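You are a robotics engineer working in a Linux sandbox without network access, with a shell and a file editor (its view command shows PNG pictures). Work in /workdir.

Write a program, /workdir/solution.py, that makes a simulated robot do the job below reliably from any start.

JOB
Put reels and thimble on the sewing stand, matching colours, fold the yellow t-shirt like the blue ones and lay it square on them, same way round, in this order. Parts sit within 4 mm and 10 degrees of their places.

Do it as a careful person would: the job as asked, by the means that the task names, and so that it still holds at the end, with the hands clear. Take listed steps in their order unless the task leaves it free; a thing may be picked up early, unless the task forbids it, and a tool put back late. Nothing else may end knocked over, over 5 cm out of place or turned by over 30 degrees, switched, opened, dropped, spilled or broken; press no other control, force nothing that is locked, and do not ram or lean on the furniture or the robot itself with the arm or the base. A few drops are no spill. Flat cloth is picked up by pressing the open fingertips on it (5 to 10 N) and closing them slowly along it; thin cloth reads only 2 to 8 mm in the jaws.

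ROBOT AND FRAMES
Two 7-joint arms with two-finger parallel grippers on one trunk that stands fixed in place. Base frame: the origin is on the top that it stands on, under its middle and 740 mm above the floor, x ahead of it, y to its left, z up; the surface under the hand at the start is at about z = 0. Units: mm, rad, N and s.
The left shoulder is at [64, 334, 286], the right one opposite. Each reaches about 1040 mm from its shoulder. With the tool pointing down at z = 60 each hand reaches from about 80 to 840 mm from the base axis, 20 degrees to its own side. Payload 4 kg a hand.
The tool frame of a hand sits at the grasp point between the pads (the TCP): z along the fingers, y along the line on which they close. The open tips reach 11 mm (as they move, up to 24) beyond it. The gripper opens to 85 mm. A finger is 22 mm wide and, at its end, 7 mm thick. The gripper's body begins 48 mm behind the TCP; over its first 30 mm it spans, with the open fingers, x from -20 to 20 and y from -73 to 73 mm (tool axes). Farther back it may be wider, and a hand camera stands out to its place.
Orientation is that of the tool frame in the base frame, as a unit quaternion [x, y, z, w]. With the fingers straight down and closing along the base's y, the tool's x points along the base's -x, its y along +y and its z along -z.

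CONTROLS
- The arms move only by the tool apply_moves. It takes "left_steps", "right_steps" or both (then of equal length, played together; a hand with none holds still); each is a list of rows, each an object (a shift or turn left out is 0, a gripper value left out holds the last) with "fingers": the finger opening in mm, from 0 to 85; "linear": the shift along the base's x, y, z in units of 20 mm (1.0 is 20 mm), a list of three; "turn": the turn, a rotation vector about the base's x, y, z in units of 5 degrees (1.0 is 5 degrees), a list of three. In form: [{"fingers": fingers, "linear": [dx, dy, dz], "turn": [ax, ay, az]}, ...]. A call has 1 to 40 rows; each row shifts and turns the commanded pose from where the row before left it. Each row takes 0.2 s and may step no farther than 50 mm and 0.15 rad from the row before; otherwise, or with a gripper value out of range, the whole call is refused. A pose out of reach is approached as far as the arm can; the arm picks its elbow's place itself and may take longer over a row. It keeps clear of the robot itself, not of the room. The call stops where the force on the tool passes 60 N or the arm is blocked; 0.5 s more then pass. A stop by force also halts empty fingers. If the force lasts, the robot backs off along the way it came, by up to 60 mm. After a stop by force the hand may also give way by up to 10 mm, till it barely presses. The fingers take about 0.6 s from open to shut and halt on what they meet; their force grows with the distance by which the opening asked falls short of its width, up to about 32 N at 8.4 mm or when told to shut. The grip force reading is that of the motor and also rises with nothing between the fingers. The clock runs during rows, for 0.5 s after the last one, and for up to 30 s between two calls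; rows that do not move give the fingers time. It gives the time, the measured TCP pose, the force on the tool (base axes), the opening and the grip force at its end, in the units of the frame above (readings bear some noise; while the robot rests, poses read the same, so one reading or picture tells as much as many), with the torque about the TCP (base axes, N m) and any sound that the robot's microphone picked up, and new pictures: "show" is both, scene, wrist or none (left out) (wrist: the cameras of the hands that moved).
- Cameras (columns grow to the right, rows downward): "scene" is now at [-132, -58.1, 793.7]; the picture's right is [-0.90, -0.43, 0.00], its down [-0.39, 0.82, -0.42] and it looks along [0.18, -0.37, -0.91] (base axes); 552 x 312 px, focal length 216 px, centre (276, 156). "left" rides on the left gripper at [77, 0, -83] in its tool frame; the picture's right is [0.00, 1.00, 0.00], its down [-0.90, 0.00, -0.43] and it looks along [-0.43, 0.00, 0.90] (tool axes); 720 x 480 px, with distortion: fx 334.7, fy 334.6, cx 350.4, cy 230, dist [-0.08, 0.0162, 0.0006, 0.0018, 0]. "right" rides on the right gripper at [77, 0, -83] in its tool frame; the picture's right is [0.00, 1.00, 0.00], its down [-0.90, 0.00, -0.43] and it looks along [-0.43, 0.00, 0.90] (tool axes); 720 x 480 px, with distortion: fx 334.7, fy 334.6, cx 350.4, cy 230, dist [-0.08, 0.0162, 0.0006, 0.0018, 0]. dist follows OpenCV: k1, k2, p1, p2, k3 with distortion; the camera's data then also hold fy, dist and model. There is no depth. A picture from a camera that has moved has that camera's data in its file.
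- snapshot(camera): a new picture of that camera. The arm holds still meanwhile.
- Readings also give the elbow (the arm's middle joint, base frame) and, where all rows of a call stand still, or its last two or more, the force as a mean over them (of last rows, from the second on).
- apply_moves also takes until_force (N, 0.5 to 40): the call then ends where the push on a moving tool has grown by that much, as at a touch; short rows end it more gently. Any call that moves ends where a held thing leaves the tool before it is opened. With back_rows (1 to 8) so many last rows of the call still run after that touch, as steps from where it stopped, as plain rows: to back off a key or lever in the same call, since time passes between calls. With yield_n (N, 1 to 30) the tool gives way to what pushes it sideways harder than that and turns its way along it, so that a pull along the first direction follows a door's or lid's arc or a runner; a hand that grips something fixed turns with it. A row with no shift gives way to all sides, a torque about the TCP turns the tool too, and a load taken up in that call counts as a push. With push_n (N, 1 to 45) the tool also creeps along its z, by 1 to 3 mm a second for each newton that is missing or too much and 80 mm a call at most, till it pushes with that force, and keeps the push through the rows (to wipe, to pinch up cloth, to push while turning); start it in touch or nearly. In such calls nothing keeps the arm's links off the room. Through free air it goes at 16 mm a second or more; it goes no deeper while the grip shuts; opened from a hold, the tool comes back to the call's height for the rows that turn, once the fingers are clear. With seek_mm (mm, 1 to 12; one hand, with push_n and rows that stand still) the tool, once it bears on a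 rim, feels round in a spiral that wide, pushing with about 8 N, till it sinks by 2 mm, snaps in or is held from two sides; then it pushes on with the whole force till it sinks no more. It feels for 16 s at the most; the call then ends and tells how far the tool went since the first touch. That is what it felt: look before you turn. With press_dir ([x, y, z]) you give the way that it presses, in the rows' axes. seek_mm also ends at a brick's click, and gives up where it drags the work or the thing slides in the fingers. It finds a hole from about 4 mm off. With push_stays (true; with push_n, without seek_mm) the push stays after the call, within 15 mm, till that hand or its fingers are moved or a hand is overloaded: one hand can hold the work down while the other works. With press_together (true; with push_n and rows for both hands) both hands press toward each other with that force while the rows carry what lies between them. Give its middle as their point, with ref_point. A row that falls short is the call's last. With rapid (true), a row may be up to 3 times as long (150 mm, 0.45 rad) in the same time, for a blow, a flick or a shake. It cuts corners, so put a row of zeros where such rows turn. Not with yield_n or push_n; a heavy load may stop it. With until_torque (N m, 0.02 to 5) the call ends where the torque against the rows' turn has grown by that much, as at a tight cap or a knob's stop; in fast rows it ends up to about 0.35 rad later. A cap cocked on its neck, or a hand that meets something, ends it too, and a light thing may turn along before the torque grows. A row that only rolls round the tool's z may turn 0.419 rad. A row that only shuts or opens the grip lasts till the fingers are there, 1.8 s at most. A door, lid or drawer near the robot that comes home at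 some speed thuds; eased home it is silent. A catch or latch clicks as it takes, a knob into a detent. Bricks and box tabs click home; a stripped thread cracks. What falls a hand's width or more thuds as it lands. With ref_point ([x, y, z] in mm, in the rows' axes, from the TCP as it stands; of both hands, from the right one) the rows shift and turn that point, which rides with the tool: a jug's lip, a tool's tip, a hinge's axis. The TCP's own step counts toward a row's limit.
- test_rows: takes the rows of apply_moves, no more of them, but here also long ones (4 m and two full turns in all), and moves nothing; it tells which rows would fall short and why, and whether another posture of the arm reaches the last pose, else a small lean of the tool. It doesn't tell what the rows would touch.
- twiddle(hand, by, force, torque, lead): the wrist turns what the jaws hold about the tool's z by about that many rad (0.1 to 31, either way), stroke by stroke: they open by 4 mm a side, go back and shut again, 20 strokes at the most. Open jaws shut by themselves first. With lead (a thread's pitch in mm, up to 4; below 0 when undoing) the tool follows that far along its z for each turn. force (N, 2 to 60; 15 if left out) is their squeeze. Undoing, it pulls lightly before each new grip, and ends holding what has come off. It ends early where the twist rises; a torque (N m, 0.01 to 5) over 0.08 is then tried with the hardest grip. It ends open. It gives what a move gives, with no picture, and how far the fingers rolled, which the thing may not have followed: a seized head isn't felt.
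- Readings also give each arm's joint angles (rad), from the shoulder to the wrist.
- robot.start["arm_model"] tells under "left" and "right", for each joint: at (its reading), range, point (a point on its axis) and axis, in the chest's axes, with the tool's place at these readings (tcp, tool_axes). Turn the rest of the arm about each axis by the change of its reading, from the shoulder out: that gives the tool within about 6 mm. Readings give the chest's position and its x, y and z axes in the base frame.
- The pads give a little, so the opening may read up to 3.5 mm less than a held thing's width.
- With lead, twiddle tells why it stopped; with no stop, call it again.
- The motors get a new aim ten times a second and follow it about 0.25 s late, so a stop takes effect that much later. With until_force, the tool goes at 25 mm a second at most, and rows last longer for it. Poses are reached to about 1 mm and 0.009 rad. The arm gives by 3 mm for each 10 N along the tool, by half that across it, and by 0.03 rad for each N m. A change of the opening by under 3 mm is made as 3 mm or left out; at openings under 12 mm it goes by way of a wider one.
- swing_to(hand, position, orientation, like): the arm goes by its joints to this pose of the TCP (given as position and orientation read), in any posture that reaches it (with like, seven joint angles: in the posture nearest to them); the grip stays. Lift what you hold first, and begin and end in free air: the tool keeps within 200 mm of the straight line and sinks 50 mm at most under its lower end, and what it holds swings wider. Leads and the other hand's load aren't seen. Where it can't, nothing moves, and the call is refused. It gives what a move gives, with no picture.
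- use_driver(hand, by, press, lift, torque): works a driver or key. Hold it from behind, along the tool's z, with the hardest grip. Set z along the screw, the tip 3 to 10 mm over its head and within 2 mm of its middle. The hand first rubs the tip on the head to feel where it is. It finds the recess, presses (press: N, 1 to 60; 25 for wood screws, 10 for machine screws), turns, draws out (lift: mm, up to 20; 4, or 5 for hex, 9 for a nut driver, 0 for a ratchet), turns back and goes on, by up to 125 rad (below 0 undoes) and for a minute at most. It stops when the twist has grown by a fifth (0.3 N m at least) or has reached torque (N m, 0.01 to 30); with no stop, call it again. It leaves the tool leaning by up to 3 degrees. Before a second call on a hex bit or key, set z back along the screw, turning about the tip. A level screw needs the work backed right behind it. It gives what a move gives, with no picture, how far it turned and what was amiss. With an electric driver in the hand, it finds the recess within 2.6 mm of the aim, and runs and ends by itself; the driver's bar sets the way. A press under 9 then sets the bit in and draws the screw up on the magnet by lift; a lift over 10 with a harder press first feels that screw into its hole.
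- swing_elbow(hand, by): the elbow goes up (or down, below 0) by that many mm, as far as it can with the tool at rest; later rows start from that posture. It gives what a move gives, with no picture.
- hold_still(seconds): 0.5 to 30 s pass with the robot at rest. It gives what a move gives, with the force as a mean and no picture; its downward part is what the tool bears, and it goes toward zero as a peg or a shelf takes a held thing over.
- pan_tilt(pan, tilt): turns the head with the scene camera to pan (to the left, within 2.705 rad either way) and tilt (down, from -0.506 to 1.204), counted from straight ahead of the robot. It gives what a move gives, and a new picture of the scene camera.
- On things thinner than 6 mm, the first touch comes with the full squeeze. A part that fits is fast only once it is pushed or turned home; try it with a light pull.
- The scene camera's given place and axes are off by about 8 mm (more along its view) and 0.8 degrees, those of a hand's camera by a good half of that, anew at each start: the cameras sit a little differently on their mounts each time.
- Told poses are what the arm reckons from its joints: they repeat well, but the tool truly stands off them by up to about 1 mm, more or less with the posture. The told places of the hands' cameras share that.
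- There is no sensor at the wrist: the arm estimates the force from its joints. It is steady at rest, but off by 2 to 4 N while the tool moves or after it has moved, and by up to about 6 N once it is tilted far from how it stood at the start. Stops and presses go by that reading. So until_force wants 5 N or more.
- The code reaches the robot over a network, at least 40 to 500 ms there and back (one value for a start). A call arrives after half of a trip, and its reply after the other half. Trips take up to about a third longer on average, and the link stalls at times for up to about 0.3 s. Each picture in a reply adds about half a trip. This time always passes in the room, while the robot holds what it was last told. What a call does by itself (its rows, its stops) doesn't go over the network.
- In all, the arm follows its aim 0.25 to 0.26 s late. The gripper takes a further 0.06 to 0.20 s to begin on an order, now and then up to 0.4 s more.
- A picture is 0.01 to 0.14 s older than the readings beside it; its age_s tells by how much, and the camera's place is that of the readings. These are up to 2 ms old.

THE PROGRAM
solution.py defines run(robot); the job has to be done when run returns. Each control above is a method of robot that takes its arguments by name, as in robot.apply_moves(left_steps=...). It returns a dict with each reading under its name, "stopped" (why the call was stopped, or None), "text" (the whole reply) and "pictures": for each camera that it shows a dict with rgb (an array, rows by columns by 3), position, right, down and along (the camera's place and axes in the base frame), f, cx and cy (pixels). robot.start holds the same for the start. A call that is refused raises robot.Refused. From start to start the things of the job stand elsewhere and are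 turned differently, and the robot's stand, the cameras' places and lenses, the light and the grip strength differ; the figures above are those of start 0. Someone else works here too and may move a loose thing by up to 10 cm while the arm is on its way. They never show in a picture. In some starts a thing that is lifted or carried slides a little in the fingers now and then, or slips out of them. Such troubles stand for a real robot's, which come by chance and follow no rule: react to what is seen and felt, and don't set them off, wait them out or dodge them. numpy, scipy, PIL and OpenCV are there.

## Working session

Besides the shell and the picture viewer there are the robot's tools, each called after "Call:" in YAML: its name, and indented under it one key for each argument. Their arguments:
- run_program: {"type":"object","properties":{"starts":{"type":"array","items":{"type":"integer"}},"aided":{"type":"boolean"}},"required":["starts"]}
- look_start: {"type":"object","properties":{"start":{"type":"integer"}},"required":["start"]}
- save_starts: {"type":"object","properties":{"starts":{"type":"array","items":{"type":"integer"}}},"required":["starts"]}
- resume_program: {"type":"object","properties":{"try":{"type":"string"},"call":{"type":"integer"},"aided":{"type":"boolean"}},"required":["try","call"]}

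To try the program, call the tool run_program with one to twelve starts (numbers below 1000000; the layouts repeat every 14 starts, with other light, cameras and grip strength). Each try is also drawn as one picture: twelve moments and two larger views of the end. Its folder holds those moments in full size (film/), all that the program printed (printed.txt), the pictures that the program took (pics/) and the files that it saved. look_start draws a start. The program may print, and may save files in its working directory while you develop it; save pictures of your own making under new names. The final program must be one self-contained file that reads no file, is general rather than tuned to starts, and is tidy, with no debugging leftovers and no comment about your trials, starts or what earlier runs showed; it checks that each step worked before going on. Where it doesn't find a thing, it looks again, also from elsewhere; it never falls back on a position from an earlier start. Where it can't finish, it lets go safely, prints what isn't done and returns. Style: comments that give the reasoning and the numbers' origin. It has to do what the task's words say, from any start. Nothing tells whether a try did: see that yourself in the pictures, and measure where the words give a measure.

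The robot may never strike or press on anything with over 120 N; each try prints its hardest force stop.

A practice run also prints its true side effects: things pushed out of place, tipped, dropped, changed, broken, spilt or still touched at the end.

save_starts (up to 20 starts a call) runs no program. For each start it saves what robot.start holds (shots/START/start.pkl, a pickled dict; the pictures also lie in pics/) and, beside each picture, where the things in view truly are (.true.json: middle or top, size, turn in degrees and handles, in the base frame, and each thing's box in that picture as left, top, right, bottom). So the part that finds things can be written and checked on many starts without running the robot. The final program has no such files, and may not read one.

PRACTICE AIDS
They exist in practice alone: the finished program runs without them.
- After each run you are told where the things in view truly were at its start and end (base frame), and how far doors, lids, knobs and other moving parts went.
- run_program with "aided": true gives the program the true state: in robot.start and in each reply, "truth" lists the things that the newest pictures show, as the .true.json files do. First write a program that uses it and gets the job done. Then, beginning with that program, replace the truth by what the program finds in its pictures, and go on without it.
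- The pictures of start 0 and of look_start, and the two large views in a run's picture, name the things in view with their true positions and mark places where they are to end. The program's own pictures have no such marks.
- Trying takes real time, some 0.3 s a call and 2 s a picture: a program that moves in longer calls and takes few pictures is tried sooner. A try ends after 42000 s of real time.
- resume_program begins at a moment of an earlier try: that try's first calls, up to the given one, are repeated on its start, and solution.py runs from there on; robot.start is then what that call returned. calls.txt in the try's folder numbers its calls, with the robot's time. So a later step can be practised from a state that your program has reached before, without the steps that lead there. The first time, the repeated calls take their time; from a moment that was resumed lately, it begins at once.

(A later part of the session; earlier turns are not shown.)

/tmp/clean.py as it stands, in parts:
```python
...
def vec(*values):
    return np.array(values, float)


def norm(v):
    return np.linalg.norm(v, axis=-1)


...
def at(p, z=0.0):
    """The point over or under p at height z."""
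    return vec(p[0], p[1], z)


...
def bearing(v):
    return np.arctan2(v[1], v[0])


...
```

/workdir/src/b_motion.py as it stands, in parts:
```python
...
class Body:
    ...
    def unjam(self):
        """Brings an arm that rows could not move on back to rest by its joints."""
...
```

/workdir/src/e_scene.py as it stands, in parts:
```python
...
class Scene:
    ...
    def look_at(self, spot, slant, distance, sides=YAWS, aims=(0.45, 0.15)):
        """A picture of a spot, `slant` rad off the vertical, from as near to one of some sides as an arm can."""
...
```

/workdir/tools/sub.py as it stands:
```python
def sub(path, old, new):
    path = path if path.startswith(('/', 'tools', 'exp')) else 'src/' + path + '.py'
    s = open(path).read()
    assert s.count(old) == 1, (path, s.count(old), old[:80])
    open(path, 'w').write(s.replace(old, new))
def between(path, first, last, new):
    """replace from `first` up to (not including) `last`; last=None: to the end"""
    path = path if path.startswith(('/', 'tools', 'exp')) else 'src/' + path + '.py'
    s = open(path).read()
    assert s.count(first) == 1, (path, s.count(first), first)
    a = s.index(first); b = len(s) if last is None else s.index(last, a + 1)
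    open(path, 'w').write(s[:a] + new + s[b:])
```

```bash
cd /workdir; cat src/g_outline.py
```

```text
# ---------------------------------------------------------------- seeing the shirts

# A shirt's frame has its origin at the back of the neck, x across and y toward the collar.
# All sizes are measured in pictures.  Outlines run clockwise.
SHIRT_LENGTH, SHIRT_HALF = 405.0, 158.0     # from the neck to the hem, and to the side
FOLD_LENGTH, FOLD_HALF = 201.0, 89.0        # the same for a folded blue shirt


def mirrored(*half):
    """An outline from the points on its side of positive x."""
    half = np.array([at(p) for p in half])
    return np.vstack([half[::-1] * (-1, 1, 1), half])


COLLAR = mirrored((0.5, 1), (30, 4), (52, 11), (62, 2), (FOLD_HALF, -10))
FOLDED = np.vstack([COLLAR, -mirrored((FOLD_HALF, FOLD_LENGTH), (FOLD_HALF, 25))])
SLEEVE = np.array([at(p) for p in ((FOLD_HALF, -10), (150, -37), (252, -96), (202, -176), (165, -169), (167, -240))])


class Patch:
    """The largest piece of cloth of one colour, as it looks from above."""

    def __init__(self, views, middle, kind, z=4.0, brink=np.inf):
        self.views, self.plan = views, Plan(views, middle, 400, z=z, brink=brink)
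        mask = self.plan.patch(self.plan.kinds & kind > 0)
        self.area = mask.sum() * self.plan.cell ** 2
        if self.area < 4000:
            raise Trouble("a shirt is not to be seen")
        cells = np.where(mask, ndimage.distance_transform_edt(mask) - 0.5, 0.5 - ndimage.distance_transform_edt(~mask))
        self.depths = np.float32(cells * self.plan.cell)
        self.rim = self.plan.contour(mask)
        self.middle = (self.rim.min(0) + self.rim.max(0)) / 2

    def depth(self, points):
        """How far inside the outline points are."""
        return sample(self.depths, self.plan.cells(points))

    def inner(self, depth):
        return self.plan.points[self.depths > depth]

    def fit(self, corners, poses, slack):
        """Which share of an edge lies within about `slack` mm of the outline, and runs along it."""
        points, along = outline(corners, 7, closed=False)
        inner, outer = (self.depth(placed(points + d * np.cross(along, UP), poses)) for d in (3, -3))
        return (np.exp(-((inner + outer) / 2 / slack) ** 2) * np.clip((inner - outer) / 6, 0, 1) ** 2).mean(-1)

    def matches(self, score, slack, yaws=(0, 2 * np.pi)):
        """The frames, with their origins on the outline, that score best, and their scores; the best comes first."""
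        poses = np.array([(*p[:2], yaw) for p in self.rim[::len(self.rim) // 300 + 1] for yaw in np.arange(*yaws, 0.08)])
        seeds = peaks(poses, score(poses, 1.8 * slack), -1, 25)[:6]
        return sorted((climb(lambda trials: score(trials, slack), seed, (7, 7, 0.08)) for seed in seeds), key=lambda fit: -fit[1])

    def collar(self, yaws=(0, 2 * np.pi)):
        """The shirt's frame, and the face that shows there: 1 is the front, -1 the back, 0 no collar."""
        def score(poses, slack):
            # The collar's ends stand out like two horns, which chance edges lack.
            horns = (self.depth(placed(mirrored((51, 5)), poses)).min(-1)
                     - self.depth(placed(mirrored((15, 5), (69, 5)), poses)).max(-1))
            sleeves = [[self.fit((edge * (side, 1, 1))[::side], poses, 2.2 * slack)
                        for edge in (SLEEVE[:3], SLEEVE[2:4], SLEEVE[3:])] for side in (1, -1)]
            return self.fit(COLLAR, poses, slack) + 0.05 * np.clip(horns, -2, 6) + np.cbrt(np.prod(sleeves, 1)).max(0)

        fits = self.matches(score, 4, yaws)
        lines = [self.neckline(pose)[0] if value > 0.55 else 0 for pose, value in fits]
        log('   COLLAR', *[f'{p * (1, 1, 57.3)} {v:.2f} {n:.3f};' for (p, v), n in zip(fits, lines) if v > 0.55 or v == fits[0][1]])
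        if max(lines) > 0.025:
            return fits[np.argmax(lines)][0], 1
        # Chance edges score up to 0.86.
        return fits[0][0], int(fits[0][1] > 0.87) * (1 if lines[0] > 0.009 else -1)

    def neckline(self, pose, play=6):
        """How dark the best U-shaped line under the neck is (0.04 on a smooth front, 0.004 at most on the back),
        and the x of its middle, which is looked for within `play` mm."""
        points = placed(np.dstack([*np.meshgrid(np.arange(-100, 101), np.arange(20, -91, -1)), np.full((111, 201), self.plan.z)]), pose)
        view, = nearest_views(self.views[:2], points.mean((0, 1)))    # a third view is a slanting one
        light = cv2.GaussianBlur(sample(view.colour, view.project(points))[..., 2], (0, 0), 1.0)
        sag, skew, half, power = combinations(np.arange(42, 68, 1.5), np.arange(-12, 13, 3), (57, 61, 65), (2.2, 2.7, 3.3)).T[..., None]
        t = np.linspace(-0.88, 0.88, 45)
        curves = np.stack([100 + t * half + skew * (1 - t * t), 20 + sag * (1 - np.abs(t) ** power)], -1)
        across = unit(np.gradient(curves, axis=1))[..., ::-1] * (-4, 4)

        def darkness(lines):
            valley = np.minimum(sample(light, lines + across), sample(light, lines - across)) - sample(light, lines)
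            return np.clip(valley, -0.06, 0.06).mean(1).max()

        return max((darkness(curves + (x, 0)), x) for x in np.arange(-play, play + 1, 1.5))

    def span(self, pose, xs):
        """The y of the upper and of the lower edge at each x of a shirt's frame."""
        ys = np.arange(450.0, -450, -1)
        inside = self.depth(placed(combinations(xs, ys, [0]).reshape(len(xs), -1, 3), pose)) > 0
        return ys[inside.argmax(1)], ys[-1 - inside[:, ::-1].argmax(1)]

    def edging(self):
        """Points just inside the outline, where a pinch catches the edge."""
        return self.plan.points[np.abs(self.depths - 9.5) < 1.5] * (1, 1, 0)

    def on_sleeve(self, pose, aim, free):
        """The free point of a sleeve's edge next to an aim in the shirt's frame; None if there is none beyond the shoulder."""
        points = self.edging()
        x, y, _ = seen_from(points, pose).T
        ways = np.where((np.sign(aim[0]) * x > 135) & (y > -190) & free(points), np.hypot(x - aim[0], y - aim[1]), np.inf)
        return points[ways.argmin()] if np.isfinite(ways).any() else None

    def corners(self, free):
        """For each hand, a free corner to spread the shirt from.  Where the hem shows, that is its end on the hand's
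        side, since one cuff would only lead to the other again.  Otherwise it is a guess at a cuff: a sharp corner
        7 to 14 cm from a notch like the armpit.  Laid down, sleeves point ahead."""
        def filled(spots, blur):
            return sample(cv2.GaussianBlur(np.float32(self.depths > 0), (0, 0), blur / self.plan.cell), self.plan.cells(spots))

        points, rim, (hem, value) = self.edging(), self.rim[::3], self.far_end(180)
        notch = (filled(rim, 20) * (np.abs(norm(points[:, None] - rim) - 105) < 35)).max(1)
        scores = {h: -norm(points - placed((SIDE[h] * SHIRT_HALF, 0, 0), hem)) / 100 if value > 0.5
                  else notch - 2 * filled(points, 55) + points[:, 0] / 2000 for h in HANDS}
        return [(h, points[np.argmax(score + 5 * free(points))]) for h, score in scores.items()]

    def far_end(self, length):
        """The frame of the body's end that faces away from the robot, from so much of both sides, and its score."""
        edge = -mirrored((SHIRT_HALF, 0), (SHIRT_HALF, -length))
        return self.matches(lambda *trial: np.cbrt(np.prod([self.fit(edge[k:k + 2], *trial) for k in range(3)], 0)), 9, (0.7, 2.5))[0]

    def waist(self):
        """If the body lies flat: the hem's frame, and in it the hem's two ends, set 20 mm in."""
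        pose, value = self.far_end(180)
        log('   HEM', pose * (1, 1, 57.3), round(value, 2), self.area)
        # The shoulders lie flopped over.  With cloth up to 302 mm from the hem, the neck stays beyond the waist's pinch.
        if value < 0.55 or self.depth(placed(combinations((-115, 0, 115), (25, 120, 215, 302), [0]), pose)).min() < 0:
            return None
        spots = []
        for side in (-1, 1):
            hem, edge = self.depth(placed([[(side * 130, 12, 0)] * 5, [(side * 140, y, 0) for y in range(150, 200, 10)]], pose))
            spots.append((side * (140 + np.median(edge) - 20), 12 - hem[0], 0))
        return pose, np.array(spots)

    def halved(self):
        """The shirt's frame, if it lies front up with a straight fold at the right length from the neck."""
        xs, (pose, value) = np.arange(-120, 121, 10), self.far_end(30)
        slope, offset = np.polyfit(xs, self.span(pose, xs)[1], 1)
        pose = vec(*placed((0, offset, 0), pose)[:2], pose[2] + slope)
        tops, fold = self.span(pose, xs)
        length = tops[np.abs(xs) < 25].min()
        if np.abs(fold).max() > 10 or not 190 < length < 223:
            log('   HALVED', round(value, 2), length, np.abs(fold).max())
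            return None
        # The hem may peep out a little beyond the neck.
        darkness, x = max(self.neckline(vec(*placed((0, length - peep, 0), pose)[:2], pose[2]), 24) for peep in (0, 8))
        log('   HALVED', round(value, 2), length, np.abs(fold).max(), round(darkness, 3), x)
        return vec(*placed((x, length, 0), pose)[:2], pose[2]) if darkness * value > 0.016 else None

    def creases(self, pose, top):
        """How unevenly the cloth under y = top is shaded, in folds that are wider than its weave and narrower than 2 cm:
        0.016 to 0.036 where it is smooth, 0.05 with a pleat."""
        inside = np.float32(self.depths > 4)
        fine, coarse = (np.divide(*(cv2.GaussianBlur(image, (0, 0), blur / self.plan.cell) + 1e-6
                                    for image in (self.plan.colour[..., 2] * inside, inside))) for blur in (2.5, 10))
        chest = (self.depths > 14) & (seen_from(self.plan.points, pose)[..., 1] < top)
        return (fine - coarse)[chest].std() if chest.any() else np.inf

    def flaws(self, pile, bare):
        """By how much the outline misses each rule for a neat fold on the pile, as a share of what is allowed.
        `bare` is the pile before it was covered; blue that now shows beyond both outlines has been pushed there."""
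        rim = seen_from(self.rim, pile)[:, :2]
        off = rim - rim.mean(0)
        edges = np.array([[np.median(rim[sign * off[:, k] > np.abs(off[:, 1 - k]), k]) for k in (0, 1)] for sign in (-1, 1)])
        errors = edges - ((-FOLD_HALF, -FOLD_LENGTH), (FOLD_HALF, 2))
        necks = placed(combinations([edges[:, 0].mean()], edges[1, 1] + (-16, -8, 0), [0]), pile)
        lines = [self.neckline(vec(*neck[:2], pile[2]), 15)[0] for neck in necks]
        pushed = (self.plan.kinds == BLUE) & (np.maximum(self.depths, bare.depth(self.plan.points)) < -12)
        log('   EDGES', errors.ravel(), np.abs(edges - (rim.min(0), rim.max(0))).ravel(), np.array(lines) * 1000)
        # The job allows 25 mm and, for what sticks out, 15 mm; a fifth is kept for the error of measuring.
        # The blue shirts' rounded sides leave their size open by 0 to 10 mm more, which narrows that window to 5 +- 16.
        return {"edges": np.abs(errors).max() / 20, "size": np.abs(errors[1] - errors[0] - 5).max() / 16,
                "sticking out": np.abs(edges - (rim.min(0), rim.max(0) - (0, 10))).max() / 12,
                "corners": -self.depth(placed(FOLDED, pile)).min() / 25, "creases": self.creases(pile, edges[1, 1] - 75) / 0.038,
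                "collar": 0.018 / max(*lines, 1e-3),
                "pile moved": pushed.sum() * self.plan.cell ** 2 / FOLD_LENGTH / (25 - 12)}
```

```bash
cd /workdir; for d in runs/035_* runs/031_*; do echo $d $(stat -c %y $d/calls.txt | cut -c12-19) $(wc -l < $d/calls.txt) $(ls $d/pics | grep -c png) $(tail -1 $d/calls.txt | cut -c1-60); done; cat src/e_scene.py
```

```text
runs/035_start1076 00:00:00 204 62 204 601.8 s apply_moves
runs/035_start1077 00:00:00 169 52 169 525.3 s apply_moves
runs/035_start1078 00:00:00 489 164 489 1547.3 s apply_moves
runs/035_start1079 00:00:00 267 67 267 859.9 s apply_moves
runs/035_start1080 00:00:00 150 44 150 415.1 s apply_moves
runs/035_start1081 00:00:00 256 80 256 760.8 s apply_moves
runs/035_start1082 00:00:00 204 63 204 582.1 s apply_moves
runs/035_start1083 00:00:00 178 48 178 517.8 s apply_moves
runs/035_start1084 00:00:00 441 100 441 1461.4 s apply_moves
runs/035_start1085 00:00:00 560 136 560 1961.9 s apply_moves
runs/035_start1086 00:00:00 185 49 185 512.5 s apply_moves
runs/035_start1087 00:00:00 175 51 175 479.9 s apply_moves
runs/031_start1064 00:00:00 241 68 241 695.2 s apply_moves
runs/031_start1065 00:00:00 299 81 299 807.7 s apply_moves
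runs/031_start1066 00:00:00 388 185 388 1389.1 s apply_moves
runs/031_start1067 00:00:00 250 67 250 814.4 s apply_moves
runs/031_start1068 00:00:00 181 54 181 529.1 s apply_moves
runs/031_start1069 00:00:00 506 150 506 1554.1 s apply_moves
runs/031_start1070 00:00:00 334 85 334 1102.4 s apply_moves
runs/031_start1071 00:00:00 283 66 283 894.3 s apply_moves
runs/031_start1072 00:00:00 193 53 193 553.6 s apply_moves
runs/031_start1073 00:00:00 181 51 181 591.8 s apply_moves
runs/031_start1074 00:00:00 242 63 242 768.7 s apply_moves
runs/031_start1075 00:00:00 246 69 246 781.4 s apply_moves


# ---------------------------------------------------------------- the survey

YAWS = np.arange(16) * np.pi / 8
DOWN = tool_axes(-UP, X)
CAMERA = vec(77, 0, -83)    # a hand camera's place in its tool frame


def leaning(yaw, lean=0.0):
    """Fingers down with the camera toward `yaw`; a lean swings the fingers to the camera's side and lifts it."""
    return turn(UP, yaw) @ turn(Y, -lean) @ DOWN


def viewpoint(spot, R, angle, distance, fingers=None):
    """The hand's place from which its camera sees a spot this far off the fingers' direction."""
    return Key(spot - R @ (CAMERA + distance * vec(-np.sin(angle), 0, np.cos(angle))), R, fingers)


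def grip_cost(body, hand, key):
    """How awkward a grip is for the arm, and for the open fingers between other things."""
    q, cost = body.posture(hand, key, rounds=6)
    cost += 2 * sum(norm(p - key.p) < 60 for p in body.missed[hand])
    # A failed grip is tried another way round: a neighbour may have been under a finger, or in the camera's way.
    alike = [old.R[:, 1] @ key.R[:, 1] for old in body.fumbled if norm(old.p - key.p) < 15]
    cost += sum(0.3 * (cosine ** 2 + max(cosine, 0) ** 8) for cosine in alike)
    pads = key.p + np.outer((0.5, -0.5), (key.fingers + 8) * key.R[:, 1])
    return cost + 0.01 * q[6] ** 2 + 0.005 * (np.maximum(22 - body.room.gap(pads), 0) ** 2).sum()


class Scene:
    """The robot with what it knows of the top and the larger things on it."""

    def __init__(self, robot):
        self.body = Body(robot)
        self.eyes = Eyes(self.body)
        self.table, self.cloth = None, {}

    def explore(self):
        """Finds the top with the head alone, so that the hands know where they may go to look closer."""
        room = self.body.room
        sweep = [self.eyes.view("scene", self.body.call("pan_tilt", pan=pan, tilt=1.15)["pictures"]["scene"])
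                 for pan in (-1.1, 1.1, 0)]
        self.table = Table(sweep)
        room.low, room.high = self.table.walls
        views = self.survey()
        # The head sees the far edge up to 3 cm off, and a wall may stand behind it.
        self.table = Table(sweep + views + self.overlook((self.table.edges[1, 0] - 130) * X))
        room.low, room.high = self.table.walls
        leaflet = find_leaflet(sweep + views, self.table)
        if leaflet is not None:
            # Its print shows a stand and reels, so it is masked in every picture.
            self.eyes.leaflet = placed(LEAFLET_BULK, leaflet)
            rows = ((25, 30, 75), (75, 35, 170), (150, 50, 270))  # from the foot: distance, radius, height
            room.things["leaflet"] = [(*placed((along, back, 0), leaflet)[:2], radius, height)
                                      for back, radius, height in rows for along in range(-180, 181, 45)]
            for view in views:
                view.cover(self.eyes.leaflet)
        self.note_cloth(views)
        return views

    def survey(self, variant=0):
        """Pictures of the whole top from four places along it; each variant looks from other sides."""
        (_, right), (front, left) = self.table.edges
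        x = np.clip(front - 110, 330, 400) - (0, 50, 50, -60)[variant % 4]
        stations = np.linspace(left - 190, right + 190, 4)
        views = []
        for ys in (stations[1::2], stations[::2]):
            yaw = (0, 1.1, -1.1, 0)[variant % 4]
            lean = 0.45 - np.arctan2(x + CAMERA[0] - self.table.middle[0], 500) if yaw == 0 else 0.15
            reply = self.body.move({h: Key(vec(x, y, 420), leaning(yaw, lean), 85) for h, y in zip(HANDS, ys)},
                                   show="wrist")
            views += [self.eyes.view(h, reply["pictures"][h]) for h in HANDS]
        return views

    def note_cloth(self, views):
        """Tells the planner where the shirts lie."""
        plan = Plan(views, self.table.middle, np.ptp(self.table.edges, axis=0) / 2, cell=6.0, z=20.0)
        for name, kind, height in (("pile", BLUE, 45), ("shirt", YELLOW, 65)):
            patch = plan.patch(plan.kinds == kind)
            if patch.any():
                rim = plan.contour(patch)[::4]
                self.cloth[name] = rim.mean(0)
                self.body.room.things[name] = [(*(p + 12 * unit(rim.mean(0) - p))[:2], 15, height) for p in rim]

    def open_spot(self, hand, near):
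        """A place on the bare top, in easy reach of a hand and not far from a point."""
        spots = self.table.spots(20)
        free = np.minimum(self.body.room.gap(spots), self.table.inside(spots) + 30)
        stretch = np.abs(norm(spots - at(self.body.arm[hand].shoulder)) - 420)
        return spots[np.argmin(0.3 * stretch + 0.05 * norm(spots - near) - np.minimum(free, 110))]

    def look_from(self, hand, *keys):
        return self.eyes.view(hand, self.body.travel(hand, *keys, show="wrist")["pictures"][hand])

    def look_at(self, spot, slant, distance, sides=YAWS, aims=(0.45, 0.15)):
        """A picture of a spot, `slant` rad off the vertical, from as near to one of some sides as an arm can."""
        body, options = self.body, []
        for hand in sorted(HANDS, key=lambda h: norm(body.arm[h].shoulder - spot)):
            if not options or cheapest(options)[0] > 0.6:
                # The other arm can swing aside, but its shoulder stays.
                other = body.balls(OTHER[hand], body.posture(OTHER[hand], body.rest(OTHER[hand], 0.9))[0])
                for yaw in sides[0] + YAWS[::2]:
                    for R, angle in zip((leaning(yaw, aims[0] - slant), leaning(yaw + np.pi, aims[1] + slant)), aims):
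                        # Where the hand has to lean, it is placed anew so that the spot stays in the picture.
                        q, cost = body.posture(hand, viewpoint(spot, R, angle, distance), other=other, rounds=8)
                        key = viewpoint(spot, body.arm[hand].pose(q)[1], angle, distance, 85)
                        cost += grip_cost(body, hand, key) + 0.5 * np.abs(wrap(yaw - vec(*sides))).min() ** 2
                        options.append((cost + 0.02 * norm(turn_between(body.axes(hand), R)), hand, key))
        _, hand, key = cheapest(options)
        body.make_way(hand, [key])
        view = self.look_from(hand, key)
        if norm(body.axes(hand)[:, 2] - key.R[:, 2]) > 0.2:
            body.missed[hand].append(key.p)
            raise Trouble(f"the {hand} hand had to lean so far that its picture is cut off")
        return view

    def overlook(self, spot):
        """A picture from each hand; together they show 48 by 100 cm about a spot, clear of the fingers."""
        lean = max(spot[0] + 260 - self.body.room.high[0], 0) / 490    # upright, a hand takes up 26 cm beyond the spot
        keys = {h: viewpoint(at(spot) + SIDE[h] * 140 * Y, leaning(0, lean), 0.33, 490, 85) for h in HANDS}
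        reply = self.body.move(keys, show="wrist")
        return [self.eyes.view(h, reply["pictures"][h]) for h in HANDS]
```

```bash
cd /workdir; cat src/f_parts.py src/y_run.py; cat tools/cleanends.py; cat tools/crease.py
```

```text
# ---------------------------------------------------------------- reels and thimble

LEANS = (0, -0.2, 0.2, -0.35, 0.4, 0.55, 0.7)   # close to its own foot an arm can only come in leaning
# A quarter turn that starts at this lean keeps both camera and wrist 30 mm over the top.
TIPPING_LEAN = -0.6
CARRY = POST_TOP + 22               # height of a carried part's foot; it may slide 20 mm in the fingers


def grip_reach(height, lean):
    """How far beyond the TCP a part's middle sits when the 22 mm wide fingertips stay 2.5 mm over its foot."""
    return finger_reach(25) - (height / 2 - 2.5 - 11 * np.sin(abs(lean))) / np.cos(lean)


def best_yaw(body, hand, centre, lean, reach, fingers):
    """The cost of the easiest way round to hold a round part at a place, and that grip."""
    keys = [Key(centre, leaning(yaw, lean), fingers, EXACT, reach) for yaw in YAWS]
    return cheapest((grip_cost(body, hand, key), key) for key in keys)


def held_pose(view, R, part):
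    """Where a part sits in the fingers, which let it slide and swing only in their own plane."""
    def poses(trials):
        return (part.centre + trials[:, :1] * R[:, 0] + trials[:, 1:2] * R[:, 2],
                Rot.from_rotvec(trials[:, 2:] * R[:, 1]).apply(part.axis))

    def score(trials):
        doubt = 0.012 if part.name == "thimble" else 0.002  # the gleam on brass has edges of its own
        return (edge_strength(view, part_edges(view, part.name, *poses(trials), 0.9), True)
                - doubt * np.minimum(norm(trials * (1, 1, 30)), 12))

    trials = combinations(np.arange(-8, 8.1, 0.7), np.arange(-4, 18.1, 0.7), np.arange(-0.36, 0.37, 0.06))
    best = climb(score, trials[score(trials).argmax()], (1, 1, 0.07))[0]
    return Part(part.name, *(a[0] for a in poses(best[None])))


class Sewing:
    """Puts each reel on the pin of its colour, then the thimble on the post."""

    def __init__(self, scene, views):
        self.scene, self.body, self.table = scene, scene.body, scene.table
        self.stand = find_stand(views, self.table)
        self.glimpsed = [p.centre for p in upright_parts(views, self.table)]
        self.parts, self.lost = {}, {}
        self.hand = self.origin = self.width = None

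    # ---- knowing where things are

    def name_parts(self):
        """The survey shows the reels from above and to 1 cm; their threads need a closer look from aside."""
        def off_stand(point):
            return norm(at(point - self.stand.middle)) > STAND_RADIUS + 8

        while self.glimpsed:
            spot = self.glimpsed.pop()
            if off_stand(spot) and all(norm(p.centre - spot) > 18 for p in self.parts.values()):
                found = upright_parts([self.scene.look_at(spot, 0.5, 290)], self.table, spot)
                self.parts.update((p.name, p) for p in found if p.name != "reel" and off_stand(p.centre))

    def note_room(self, wanted=None):
        things = [(*p.centre[:2], size(p.name)[0] / 2, size(p.name)[1]) for p in self.parts.values() if p.name != wanted]
        things += [(*seat[:2], REEL_RADIUS, DECK + REEL_HEIGHT) for seat in self.stand.seats.values()]
        things += [(*self.stand.middle[:2], r, z) for r, z in ((STAND_RADIUS, DECK), (THIMBLE_RADIUS, POST_TOP + 5))]
        self.body.room.things["sewing"] = things

    def goal(self, name):
        """The middle of a part in its place; the thimble hangs on the post 6 mm under the post's top."""
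        if name == "thimble":
            return at(self.stand.middle, POST_TOP - 6)
        return self.stand.seats[name] + REEL_HEIGHT / 2 * UP

    def missing(self, variant):
        """Finds the stand anew and gives the parts that are not in their places on it."""
        self.stand = self.stand or find_stand(self.scene.survey(variant), self.table)
        if self.stand:
            view = self.scene.look_at(self.stand.middle, 0.22, 260)
            self.stand = find_stand([view], self.table, self.stand.middle) or stand_again(view, self.stand)
        if not self.stand:
            raise Trouble("the stand is not to be seen")
        self.note_room()
        names = []
        for name in (*THREADS, "thimble"):
            part = part_again(view, Part(name, self.goal(name), UP))
            top, kind = (ring(6, 9), YELLOW) if name == "thimble" else (ring(9, REEL_HEIGHT / 2), WOOD | BROWN)
            if not part or norm(part.centre - self.goal(name)) > 4 or share([view], part.centre + top, kind) < 0.7:
                names.append(name)
        return names

    def search(self, name, variant):
        """Finds a part anew in whatever pose it lies: about where it was lost, else anywhere on the top."""
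        def spots():
            if name in self.lost:
                yield self.lost.pop(name)
            yield from peaks(*likely_poses(self.scene.survey(variant), self.table, self.stand, name), 0.12, 150)[:3]

        for spot in spots():
            for _ in range(2):  # far off the middle of the pictures the pose is too rough
                views = [self.scene.look_at(at(spot, 15), 0.5, 280)]
                views.append(self.scene.look_at(at(spot, 15), 0.5, 280, bearing(views[0].eye - spot[:3]) + vec(2, -2)))
                part = stray_part(views, self.table, self.stand, name, spot)
                if not part or norm(part.centre[:2] - spot[:2]) < 90:
                    break
                spot = part.centre
            if part:
                return self.way_round(part) if name == "thimble" else part
        raise Trouble(f"the {name} part is not to be seen")

    def way_round(self, thimble):
        """Points the thimble's axis to its dome: the other end shows its dark inside."""
        def light(end):
            spot = thimble.centre + THIMBLE_HEIGHT / 2 * end
            view = self.scene.look_at(spot, 0.2, 200) if end[2] > 0.7 else self.scene.look_at(spot, 0.75, 220, [bearing(end)])
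            disc = spot + np.vstack([ring(2), ring(5)]) @ facing(view, spot, end)
            return np.median(sample(view.colour, view.project(disc))[:, 2])

        # From above, the dome is at least as bright as the top, and the inside half as bright at most.
        other = np.log(0.7) if thimble.axis[2] > 0.7 else light(-thimble.axis)
        return thimble._replace(axis=thimble.axis * np.sign(light(thimble.axis) - other))

    # ---- handling

    def holding(self):
        return abs(self.body.opening(self.hand) + 2 - self.width) < 4  # the pads give by about 2 mm

    def pick(self, part, take):
        """Takes a part up after a last look from just above; gives it as it sits in the tool frame."""
        body, hand = self.body, self.hand
        body.fumbled.append(take)   # until it proves good
        view = self.scene.look_from(hand, take._replace(p=take.p + 70 * UP), take._replace(p=take.p + 45 * UP))
        seen = part_again(view, part)
        if not seen or (part.name in THREADS and thread_colour(view, seen) not in (None, part.name)):
            raise Trouble(f"the {part.name} part is not where it was")
        way = seen.centre - body.position(hand, take.reach)
        body.shift({hand: at(way)})
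        body.shift({hand: way[2] * UP}, step=5, until_force=10)
        self.width, R = extent(part, take.R[:, 1]), body.axes(hand)
        if norm(body.position(hand, take.reach) - seen.centre) > 5:
            raise Trouble("the fingers met something on their way down")
        body.grip([hand], self.width - 10)
        if not self.holding():
            raise Trouble(f"the {part.name} part is not in the fingers")
        body.fumbled.pop()
        held = Part(part.name, (seen.centre - body.position(hand)) @ R * (1, 0, 1), part.axis @ R)
        self.origin = Key(body.position(hand), R, take.fingers, EXACT)
        body.shift({hand: (CARRY + extent(part, UP) / 2 - seen.centre[2]) * UP}, step=30)
        return held

    def set_down(self, put):
        body, hand = self.body, self.hand
        over = put._replace(fingers=None)
        body.travel(hand, over._replace(p=put.p + CARRY * UP), over._replace(p=put.p + 22 * UP))
        body.shift({hand: (put.p - body.position(hand, put.reach))[2] * UP}, step=4, until_force=7)
        self.let_go(put.fingers)

    def let_go(self, opening):
        body, hand = self.body, self.hand
        body.grip([hand], *np.minimum((body.opening(hand) + 5, opening), 85))
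        self.origin = None
        body.shift({hand: max(140 - body.position(hand)[2], 1) * UP}, step=25)

    def tip(self, part):
        """Turns a fallen part toward upright by a quarter; from a cramped place it is only moved into the open."""
        body, plans = self.body, []
        for hand in HANDS:
            for quarter, yaw in enumerate(bearing(part.axis) + YAWS[::4]):
                turns = part.axis[2] < -0.7 or quarter == 0 or (quarter == 2 and part.name in THREADS)
                for lean in LEANS + (TIPPING_LEAN,) * int(turns):
                    R = leaning(yaw, lean)
                    take = Key(part.centre, R, extent(part, R[:, 1]) + 14, EXACT, grip_reach(extent(part, UP), lean))
                    plans.append((grip_cost(body, hand, take) + (lean != TIPPING_LEAN) * (1 + abs(lean)), hand, lean, quarter, take))
        _, self.hand, lean, quarter, take = cheapest(plans)
        spot = self.scene.open_spot(self.hand, part.centre)
        if lean == TIPPING_LEAN:
            height = sum(size(part.name)) - extent(part, UP)
            take = take._replace(reach=max(take.reach, grip_reach(height, lean + np.pi / 2)))
            put = best_yaw(body, self.hand, at(spot, height / 2), lean + np.pi / 2, take.reach, take.fingers)[1]
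        else:
            put = best_yaw(body, self.hand, at(spot, extent(part, UP) / 2), TIPPING_LEAN, take.reach, take.fingers)[1]
            put = put._replace(R=leaning(bearing(put.R[:, 0]) + quarter * np.pi / 2, lean))
        body.make_way(self.hand, [take, put])
        self.pick(part, take)
        self.set_down(put)

    def seat(self, part):
        """Takes an upright part to its place."""
        body, (width, height), plans = self.body, size(part.name), []
        for lean in LEANS:
            for hand in sorted(HANDS, key=lambda h: norm(body.arm[h].shoulder - self.stand.middle)):
                if not plans or cheapest(plans)[0] > 0.25 + 3 * lean ** 2:
                    cost, take = best_yaw(body, hand, part.centre, lean, grip_reach(height, lean), width + 22)
                    more, put = best_yaw(body, hand, self.goal(part.name), lean, take.reach, width + 12)
                    plans.append((cost + more + 3 * lean ** 2, hand, take, put))
        _, self.hand, take, put = cheapest(plans)
        body.make_way(self.hand, [take, put])
        held = self.pick(part, take)
        body.travel(self.hand, put._replace(p=at(put.p, CARRY + height / 2), fingers=None))
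        for _ in range(4):
            held, home = self.insert(held)
            if home:
                return self.let_go(put.fingers)
            body.shift({self.hand: 15 * UP})
        raise Trouble(f"the {part.name} part does not go onto its place")

    def insert(self, held):
        """One go from just over the place.  Part and stand are measured in one picture, so its errors cancel."""
        body, hand, name = self.body, self.hand, held.name
        view, tcp, R = self.scene.eyes.look(hand), body.position(hand), body.axes(hand)
        (width, height), top = size(name), POST_TOP if name == "thimble" else PIN_TOP
        part = held_pose(view, R, Part(name, tcp + R @ held.centre, R @ held.axis))
        held = Part(name, (part.centre - tcp) @ R, part.axis @ R)
        if not self.holding() or (name in THREADS and thread_colour(view, part) not in (None, name)):
            raise Trouble(f"the fingers do not hold the {name} part")
        view.cover(part.centre + np.vstack([ring(width / 2 + 1, z) for z in (-height / 2, height)]))
        stand = stand_again(view, self.stand)
        if not stand:
            raise Trouble("the stand is not where it was")
        self.stand, depth = stand, top + height / 2 - self.goal(name)[2]

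        def way():
            return self.goal(name) - body.position(hand) - body.axes(hand) @ held.centre

        R = Rot.from_rotvec(np.cross(part.axis, UP)).as_matrix() @ R
        body.move({hand: Key(self.goal(name) + (depth + 5) * UP - R @ held.centre, R, None, EXACT)}, step=15)
        body.shift({hand: at(way())})
        body.shift({hand: (way()[2] - 1) * UP}, step=4, until_force=7)
        log('   DOWN', way())
        if -way()[2] > depth / 2 and self.holding():
            body.play({hand: [{}] * 2}, push_n=9, seek_mm=4, press_dir=[0, 0, -1])
            log('   SEEK', way())
        return held, -way()[2] < depth / 2  # from half way on it can only slide home

    def fetch(self, name, variant):
        """One step for a part: onto the stand if it is upright, else toward upright.  Tells whether it is on."""
        self.note_room(name)
        part = self.parts.pop(name, None) or self.search(name, variant)
        if part.axis[2] > 0.7 and norm(part.centre - self.goal(name)) < 4:
            return True
        try:
            (self.seat if part.axis[2] > 0.7 else self.tip)(part)
        except Trouble:
            if self.origin and self.holding():
                self.body.unjam()
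                self.set_down(self.origin)
            else:
                self.let_go(self.body.opening(self.hand) + 5)
            raise
        finally:
            self.lost[name] = self.body.position(self.hand)
        return part.axis[2] > 0.7

    def run(self, doubt=False):
        """Gives the parts that are not in their places at the end.  In doubt, it first looks which are."""
        names, doubt, checked = [*THREADS, "thimble"], doubt or not self.stand, False
        tries = dict.fromkeys(names, 0)
        for step in range(32):
            try:
                self.body.unjam()
                if doubt:
                    names, doubt, checked = self.missing(step), False, True
                self.name_parts()
                name = next((name for name in names if tries[name] < 9), None)
                if not name and checked:
                    break
                doubt, checked = not name, False
                if name:
                    tries[name] += 1
                    if self.fetch(name, tries[name]):
                        names.remove(name)
            except Trouble as trouble:
                log('   TROUBLE', trouble)
                doubt = True
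        return names


# ---------------------------------------------------------------- the job

def run(robot):
    scene = Scene(robot)
    parts, late, folded, restored = [*THREADS, "thimble"], [], False, True
    try:
        sewing = Sewing(scene, scene.body.persist(scene.explore))
        parts = sewing.run()
        if sewing.stand:
            scene.body.room.things["stand"] = [(*sewing.stand.middle[:2], 72, 80)]  # cloth keeps a wider berth than fingers
        folding = Folding(scene)
        folded, restored = folding.run(), False
        restored = folding.restore(folded)
        still = sewing.run(doubt=True)  # the shirt may have brushed the stand
        parts, late = still, [name for name in parts if name not in still]
    except Trouble as trouble:
        print("Stopped:", trouble)
    for fault, names in (("Not on the stand:", parts), ("Put on the stand only after the work on the shirt:", late)):
        if names:
            print(fault, ", ".join(name if name == "thimble" else name + " reel" for name in names))
    if not folded:
        print("The yellow t-shirt does not lie folded on the pile.")
    if not restored:
        print("The pile is not back where it was.")
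"""cleanends.py RUN : last neat view and the bare pile before it, from a clean try's pics; measures the fold"""
exec(open('/workdir/tools/lib.py').read())
OUT=[]
def log(*a): OUT.append(a)
def ld(f):
    return View(dict(json.load(open(f[:-4] + '.json')), rgb=cv2.imread(f)[..., ::-1].copy()))
T=[]
for d in sorted(glob.glob(f'/workdir/runs/{sys.argv[1]}_start*')):
    fs = sorted(f for f in glob.glob(d + '/pics/*.png') if 'scene' not in f); end = bare = None
    for f in fs[::-1]:
        j = json.load(open(f[:-4] + '.json'))
        if not 380 < j['position'][2] < 520: continue
        v = ld(f); k = v.kinds[60:330, 170:550]; y, b = (k == YELLOW).sum(), (k == BLUE).sum()
        kind = YELLOW if y > b else BLUE
        if max(y, b) < 14000: continue
        c = v.ground(np.argwhere(k == kind).mean(0)[::-1] + (170, 60), 50); off = norm(at(c - v.eye))
        if end is None and kind == YELLOW and off < 130 and abs(norm(c - v.eye) - 430) < 25: end = v, c, f
        elif end is not None and b > 14000:
            c = v.ground(np.argwhere(k == BLUE).mean(0)[::-1] + (170, 60), 38)
            if norm(at(c - v.eye)) < 60: bare = v, c, f; break
        elif end is not None and kind == YELLOW and off < 130 and norm(at(c - end[1])) > 25 and abs(norm(c - v.eye) - 430) < 25 and int(f.split('/')[-1][:3]) > int(end[2].split('/')[-1][:3]) - 12: end = v, c, f
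    if not bare: print(d, 'no pair', end and end[2]); continue
    B = Patch([bare[0]], bare[1], BLUE, PILE_HEIGHT - 4); pose, sc = B.matches(lambda *t: B.fit(FOLDED, *t), 4)[0]
    Yp = Patch([end[0]], end[1], YELLOW, PILE_HEIGHT + 14); OUT.clear(); fl = Yp.flaws(pose, B)
    print(d[-4:], bare[2][-13:], end[2][-13:], 'edges', OUT[-1][1], 'out', OUT[-1][2], {k[:4]: round(float(v), 2) for k, v in fl.items()})
    for v, z in ((bare[0], 38), (end[0], 56)):
        pts = placed(np.dstack([*np.meshgrid(np.arange(-125, 126, 1.2), np.arange(45, -245, -1.2))] + [np.full((242, 210), z)]), pose)
        im = np.uint8(np.clip(sample(v.rgb * (130 / np.median(v.rgb[np.abs(v.colour).max(2) < .1], 0)).astype(np.float32), v.project(pts)), 0, 255)).copy()
        if z == 56:
            for p in seen_from(B.rim, pose)[::3]:
                u, w = int((p[0] + 125) / 1.2), int((45 - p[1]) / 1.2)
                if 0 <= u < 210 and 0 <= w < 242: im[w, u] = (0, 255, 255)
        T.append(text(im, d[-4:]))
grid(T, 6)
exec(open('/workdir/tools/lib.py').read())
log = lambda *a: None
S = pickle.load(open('/tmp/ends.pkl', 'rb')); R = []
for l, vd, pile in S:
    v = View.__new__(View); v.__dict__ = vd
    try: P = Patch([v], placed((0, -100, 0), pile), YELLOW, PILE_HEIGHT + 14)
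    except Trouble: continue
    fl = P.flaws(pile, P); fl.pop('pile moved')
    rim = seen_from(P.rim, pile)[:, :2]; off = rim - rim.mean(0)
    edges = np.array([[np.median(rim[sign * off[:, k] > np.abs(off[:, 1 - k]), k]) for k in (0, 1)] for sign in (-1, 1)])
    face = (P.depths > 14) & (seen_from(P.plan.points, pile)[..., 1] < edges[1, 1] - 75)
    light = P.plan.colour[..., 2]
    inside = np.float32(P.depths > 4)
    bl = lambda s: cv2.GaussianBlur(light * inside, (0, 0), s / 2) / (cv2.GaussianBlur(inside, (0, 0), s / 2) + 1e-6)
    d = bl(2.5) - bl(10)
    m1 = np.percentile(np.abs(d[face]), 95); m2 = d[face].std(); m3 = (d[face] < -0.06).sum() * 4
    cor = -P.depth(placed(combinations(edges[:, 0], [edges[0, 1]], [0]), pile)).min()
    pts = placed(np.dstack([*np.meshgrid(np.arange(-120, 121, 1.55), np.arange(35, -235, -1.55))] + [np.full((175, 156), 56)]), pile)
    im = np.uint8(np.clip(sample(v.rgb * (140 / np.median(v.rgb[np.abs(v.colour).max(2) < .1], 0)).astype(np.float32), v.project(pts)), 0, 255)).copy()
    text(im, l); text(im, f'{m1*1000:.0f} {m2*1000:.0f} {m3} c{cor:.0f} f{max(fl.values()):.1f}', (3, 171))
    R.append((m2, im, max(fl.values())))
R = [r for r in R if r[2] < 1.45]
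R.sort(key=lambda r: -r[0]); print(len(R), np.int_([r[0] * 1000 for r in R])); grid([r[1] for r in R[:40]], 8)
```

```bash
cd /workdir; cat > /tmp/ed.py <<'EOF'
exec(open('/workdir/tools/sub.py').read())
sub('e_scene', 'norm(p - key.p) < 60 for p in body.missed', 'norm(p - key.p) < 75 for p in body.missed')
sub('f_parts', '''                views.append(self.scene.look_at(at(spot, 15), 0.5, 280, bearing(views[0].eye - spot[:3]) + vec(2, -2)))
''', '''                with suppress(Trouble):  # beside an arm's foot, one side may be all there is
                    views.append(self.scene.look_at(at(spot, 15), 0.5, 280, bearing(views[0].eye - spot[:3]) + vec(2, -2)))
                self.body.unjam()
''')
EOF
python3 /tmp/ed.py; grep -n "suppress" src/*.py | head; sed -n 1,53p src/z_dev.py; cat tools/cleanlib.py; ls runs | cut -c1-3 | uniq -c | tr '\n' ' '; ls -la --time-style=full-iso old | tail -15
```

```text
src/a_base.py:12:from contextlib import suppress
src/b_motion.py:380:                with suppress(Trouble):
src/b_motion.py:389:            with suppress(Trouble):
src/f_parts.py:100:                with suppress(Trouble):  # beside an arm's foot, one side may be all there is
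src/i_shirt.py:383:        with suppress(Trouble):
src/i_shirt.py:389:        with suppress(Trouble):
src/z_dev.py:5:np.set_printoptions(precision=1, suppress=True, linewidth=160)


# ================= development only
import os, time, json, builtins, pickle, traceback
np.set_printoptions(precision=1, suppress=True, linewidth=160)
_LOG = []
def log(*a):
    if not os.path.exists('.link'): return builtins.print(*a)
    if not _LOG: _LOG.append(open('log.txt', 'w'))
    builtins.print(*a, file=_LOG[0], flush=True)
T0 = time.time(); LIMIT = [1e9]
class TimeUp(BaseException): pass
class Spy:
    def __init__(s, robot):
        s._r = robot; s.start = robot.start; s.Refused = robot.Refused; s.n = 0; s.k = 0; s.truth = {}; s.t = robot.start.get('time_s', 0); s.tag = ''; s.st = {}; s.extra = {}
        if 'left_position' not in s.start: s.start = dict(s.start, **{k: v for k, v in robot.hold_still(seconds=0.5).items() if k != 'pictures'})
        if 'arm_model' not in s.start: s.start = dict(s.start, arm_model=ARM_MODEL)
        s.note(s.start); globals()['SPY'] = s
    def note(s, r):
        s.st.update({k: v for k, v in r.items() if k.startswith(('left_', 'right_', 'head'))})
        for t in r.get('truth', []):
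            if t['name'] == 'folded blue t-shirt' and t['centre'][2] < 20: continue
            s.truth[t['name']] = t
    def shirt(s):
        t = s.truth.get('yellow t-shirt')
        if t: log('   SHIRT', np.int_(t['own_corners']).tolist(), np.int_(t['neck']).tolist(), t['lies_open'], t['top_z'])
        return t
    def __getattr__(s, name):
        def f(**kw):
            t = time.time(); s.n += 1
            if t - T0 > LIMIT[0]: raise TimeUp()
            try: r = getattr(s._r, name)(**kw)
            except s.Refused as e:
                log(f'#{s.n} {name} REFUSED', e); raise
            s.note(r); who = [f.name for f in traceback.extract_stack()[:-1] if f.name not in ('call', 'play', 'move', 'shift', 'grip', 'snap', 'travel', 'look', '<listcomp>', '<dictcomp>', '<lambda>')][-1]
            hs = [h for h in HANDS if h + '_steps' in kw or kw.get('hand') == h]
            extra = [l[:170] for l in r['text'].split('\n') if not l.startswith(('time_s', 'left_', 'right_', 'chest', 'head', 'taken', 'stopped')) and 'joints allow' not in l]
            if 'time_s' in r:
                n = len(kw.get(hs[0] + '_steps', [])) if hs else ''
                log(f"#{s.n} {who}{'' if name == 'apply_moves' else ':' + name} {n} t{r['time_s']:.0f} +{r['time_s'] - s.t:.1f} r{time.time() - t:.0f}",
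                    *[f"{h[0]}:{np.round(r[h + '_position']).astype(int).tolist()} w{r[h + '_grip_width']} F{r[h + '_ft_force']} q{np.round(r[h + '_joint angles'], 1).tolist()}".replace(', ', ',') for h in hs],
                    (r['stopped'] or '').replace('the force on the tool changed by as much as was asked', 'TOUCH').split('; the commanded')[0][:150], extra or '')
                s.t = r['time_s']
            for cam, pic in r['pictures'].items():
                s.k += 1; nm = f'v{s.k:03d}_{cam}_{s.tag or who}'
                cv2.imwrite(nm + '.png', pic['rgb'][..., ::-1]); log(f'#{s.n} pic', nm)
                json.dump(dict(cam={k: (v.tolist() if hasattr(v, 'tolist') else v) for k, v in pic.items() if k != 'rgb'}, truth=s.truth, call=s.n, st=s.st, **s.extra, **({'fix': {h: EYES.fix[h].tolist() for h in HANDS}} if 'EYES' in globals() else {})), open(nm + '.json', 'w'))
            return r
        return f
ARM_MODEL = {'left': {'at': [0.83671, 0.64839, 0.11659, 0.72867, -0.07138, 1.76732, 2.38377], 'range': [[-3.05433, 3.05433], [-2.19911, 2.19911], [-3.05433, 3.05433], [0.03491, 2.53073], [-3.05433, 3.05433], [-2.04204, 2.04204], [-3.05433, 3.05433]], 'point': [[60.0, 330.0, -128.3], [64.0, 333.6, 0.0], [153.8, 243.5, 167.7], [234.6, 144.5, 335.0], [378.8, -0.6, 375.2], [454.2, -72.2, 395.9], [454.1, -72.3, 228.4]], 'axis': [[0.0, 0.0, -1.0], [0.7425, 0.6699, 0.0], [0.4045, -0.4484, 0.7971], [0.6754, 0.7341, 0.0702], [0.7124, -0.6741, 0.1952], [0.6872, 0.7264, 0.0002], [0.0001, 0.0002, -1.0]], 'slides': [False, False, False, False, False, False, False], 'tcp': [454.1, -72.2, 86.4], 'tool_axes': [[-1.0, -0.0001, -0.0001], [-0.0001, 1.0, 0.0002], [0.0001, 0.0002, -1.0]]}, 'right': {'at': [-1.35577, 0.4105, 0.31556, 1.40848, -0.12531, 1.34355, -1.46398], 'range':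 [[-3.05433, 3.05433], [-2.19911, 2.19911], [-3.05433, 3.05433], [0.03491, 2.53073], [-3.05433, 3.05433], [-2.04204, 2.04204], [-3.05433, 3.05433]], 'point': [[60.0, -330.0, -128.3], [54.7, -331.1, 0.0], [66.4, -414.5, 192.9], [90.6, -497.0, 385.1], [75.7, -699.4, 337.1], [65.1, -802.1, 313.2], [64.9, -801.9, 145.7]], 'axis': [[0.0, 0.0, 1.0], [0.977, 0.2133, 0.0], [-0.0851, 0.3899, -0.9169], [0.9895, -0.0752, -0.1238], [0.1019, 0.9688, 0.2261], [0.9946, -0.1041, -0.0022], [0.0021, -0.001, 1.0]], 'slides': [False, False, False, False, False, False, False], 'tcp': [64.6, -801.8, 3.7], 'tool_axes': [[-1.0, -0.0025, 0.0021], [-0.0025, 1.0, 0.001], [-0.0021, 0.001, -1.0]]}}
def PEEK(tag):
    if os.path.exists('.link'):
        old, SPY.tag = SPY.tag, tag; SPY.snapshot(camera='scene'); SPY.tag = old; SPY.shirt()
"""views of a clean try, with the mount correction that the program makes"""
exec(open('/workdir/tools/lib.py').read())
log = lambda *a: None
CAMR = np.array([[0, 1, 0], [-0.9033, 0, -0.429], [-0.429, 0, 0.9033]]).T
def rawview(f): return View(dict(json.load(open(f[:-4] + '.json')), rgb=cv2.imread(f)[..., ::-1].copy()))
def toolof(v):
    R = Rot.from_matrix(v.R @ CAMR.T).as_matrix(); return v.eye - R @ CAMERA, R
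class Try:
    def __init__(s, name):
        global CAMR
        s.d = glob.glob(f'/workdir/runs/{name}')[0] + '/pics/'; s.fix = {}; s.leaflet = np.zeros((0, 3))
        c = s.d + '../fix.pkl'
        if os.path.exists(c): s.fix = pickle.load(open(c, 'rb')); return
        for h in HANDS:
            vs = [rawview(f) for f in sorted(glob.glob(s.d + f'*_{h}.png'))[:4]]
            s.fix[h] = mount_fix(vs[-1], np.mean([v.colour[..., 2] for v in vs], 0), *toolof(vs[-1]))
        pickle.dump(s.fix, open(c, 'wb'))
    def names(s): return sorted(f.split('/')[-1][:-4] for f in glob.glob(s.d + '*.png'))
    def view(s, n, half=42.6):
        v = rawview(s.d + n + '.png'); h = n.split('_')[1]
        if h in HANDS:
            tcp, R = toolof(v); v = v.corrected(s.fix[h])
            for side in (1, -1):
                finger = np.array([(0, half + 4, finger_reach(2 * half) - 6), (0, half + 7, -22), (0, half + 10, -40), (0, 50, -70), (0, 0, -75)])
                v.hide(tcp + (finger * (1, side, 1)) @ R.T, (13, 15, 20, 30, 36))
            v.kinds[430:] = 0
        v.hide(np.array([(25, 0, 40), (10, 0, 110), *map(on_mast, (200, 450, 650))]), (62, 62, 28, 28, 28))
        v.cover(s.leaflet); return v
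    def explore(s):
        N = [n for n in s.names() if n[:3] != '000']; V = [s.view(n) for n in N[:9]]
        s.table = Table(V); l = find_leaflet(V[:7], s.table)
        if l is not None: s.leaflet = placed(LEAFLET_BULK, l)
        s.stand = find_stand([s.view(n) for n in N[3:7]], s.table)
      1 003       1 004       4 005       8 006       4 007       6 008      12 009      12 010      12 011       8 012      12 013       8 014      12 015       1 016       1 017      12 018      12 019      12 020      12 021      12 022       6 023      12 024      12 025      12 026      12 027      12 028       8 029      12 030      12 031       1 032       1 033       1 034      12 035      12 036      12 037 drwxr-xr-x  2 agent agent   4096 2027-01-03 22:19:41.636524431 +0000 src_019
drwxr-xr-x  2 agent agent   4096 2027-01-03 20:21:32.424431643 +0000 src_019pre
drwxr-xr-x  2 agent agent   4096 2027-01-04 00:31:41.702952968 +0000 src_020
drwxr-xr-x  2 agent agent   4096 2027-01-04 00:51:00.069308164 +0000 src_021
drwxr-xr-x  2 agent agent   4096 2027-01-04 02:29:50.803925305 +0000 src_022
drwxr-xr-x  2 agent agent   4096 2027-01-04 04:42:11.020746071 +0000 src_023
drwxr-xr-x  2 agent agent   4096 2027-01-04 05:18:51.604005416 +0000 src_024
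drwxr-xr-x  2 agent agent   4096 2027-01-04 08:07:35.374608702 +0000 src_025
drwxr-xr-x  2 agent agent   4096 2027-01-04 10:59:42.765034422 +0000 src_026
drwxr-xr-x  2 agent agent   4096 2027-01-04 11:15:12.677312625 +0000 src_027
drwxr-xr-x  2 agent agent   4096 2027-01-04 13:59:56.943477226 +0000 src_027b
drwxr-xr-x  2 agent agent   4096 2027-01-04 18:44:28.196712070 +0000 src_028
drwxr-xr-x  2 agent agent   4096 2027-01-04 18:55:16.399936954 +0000 src_030
drwxr-xr-x  2 agent agent   4096 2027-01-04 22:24:55.447897847 +0000 src_031
drwxr-xr-x  2 agent agent   4096 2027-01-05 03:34:13.572435937 +0000 src_035
```

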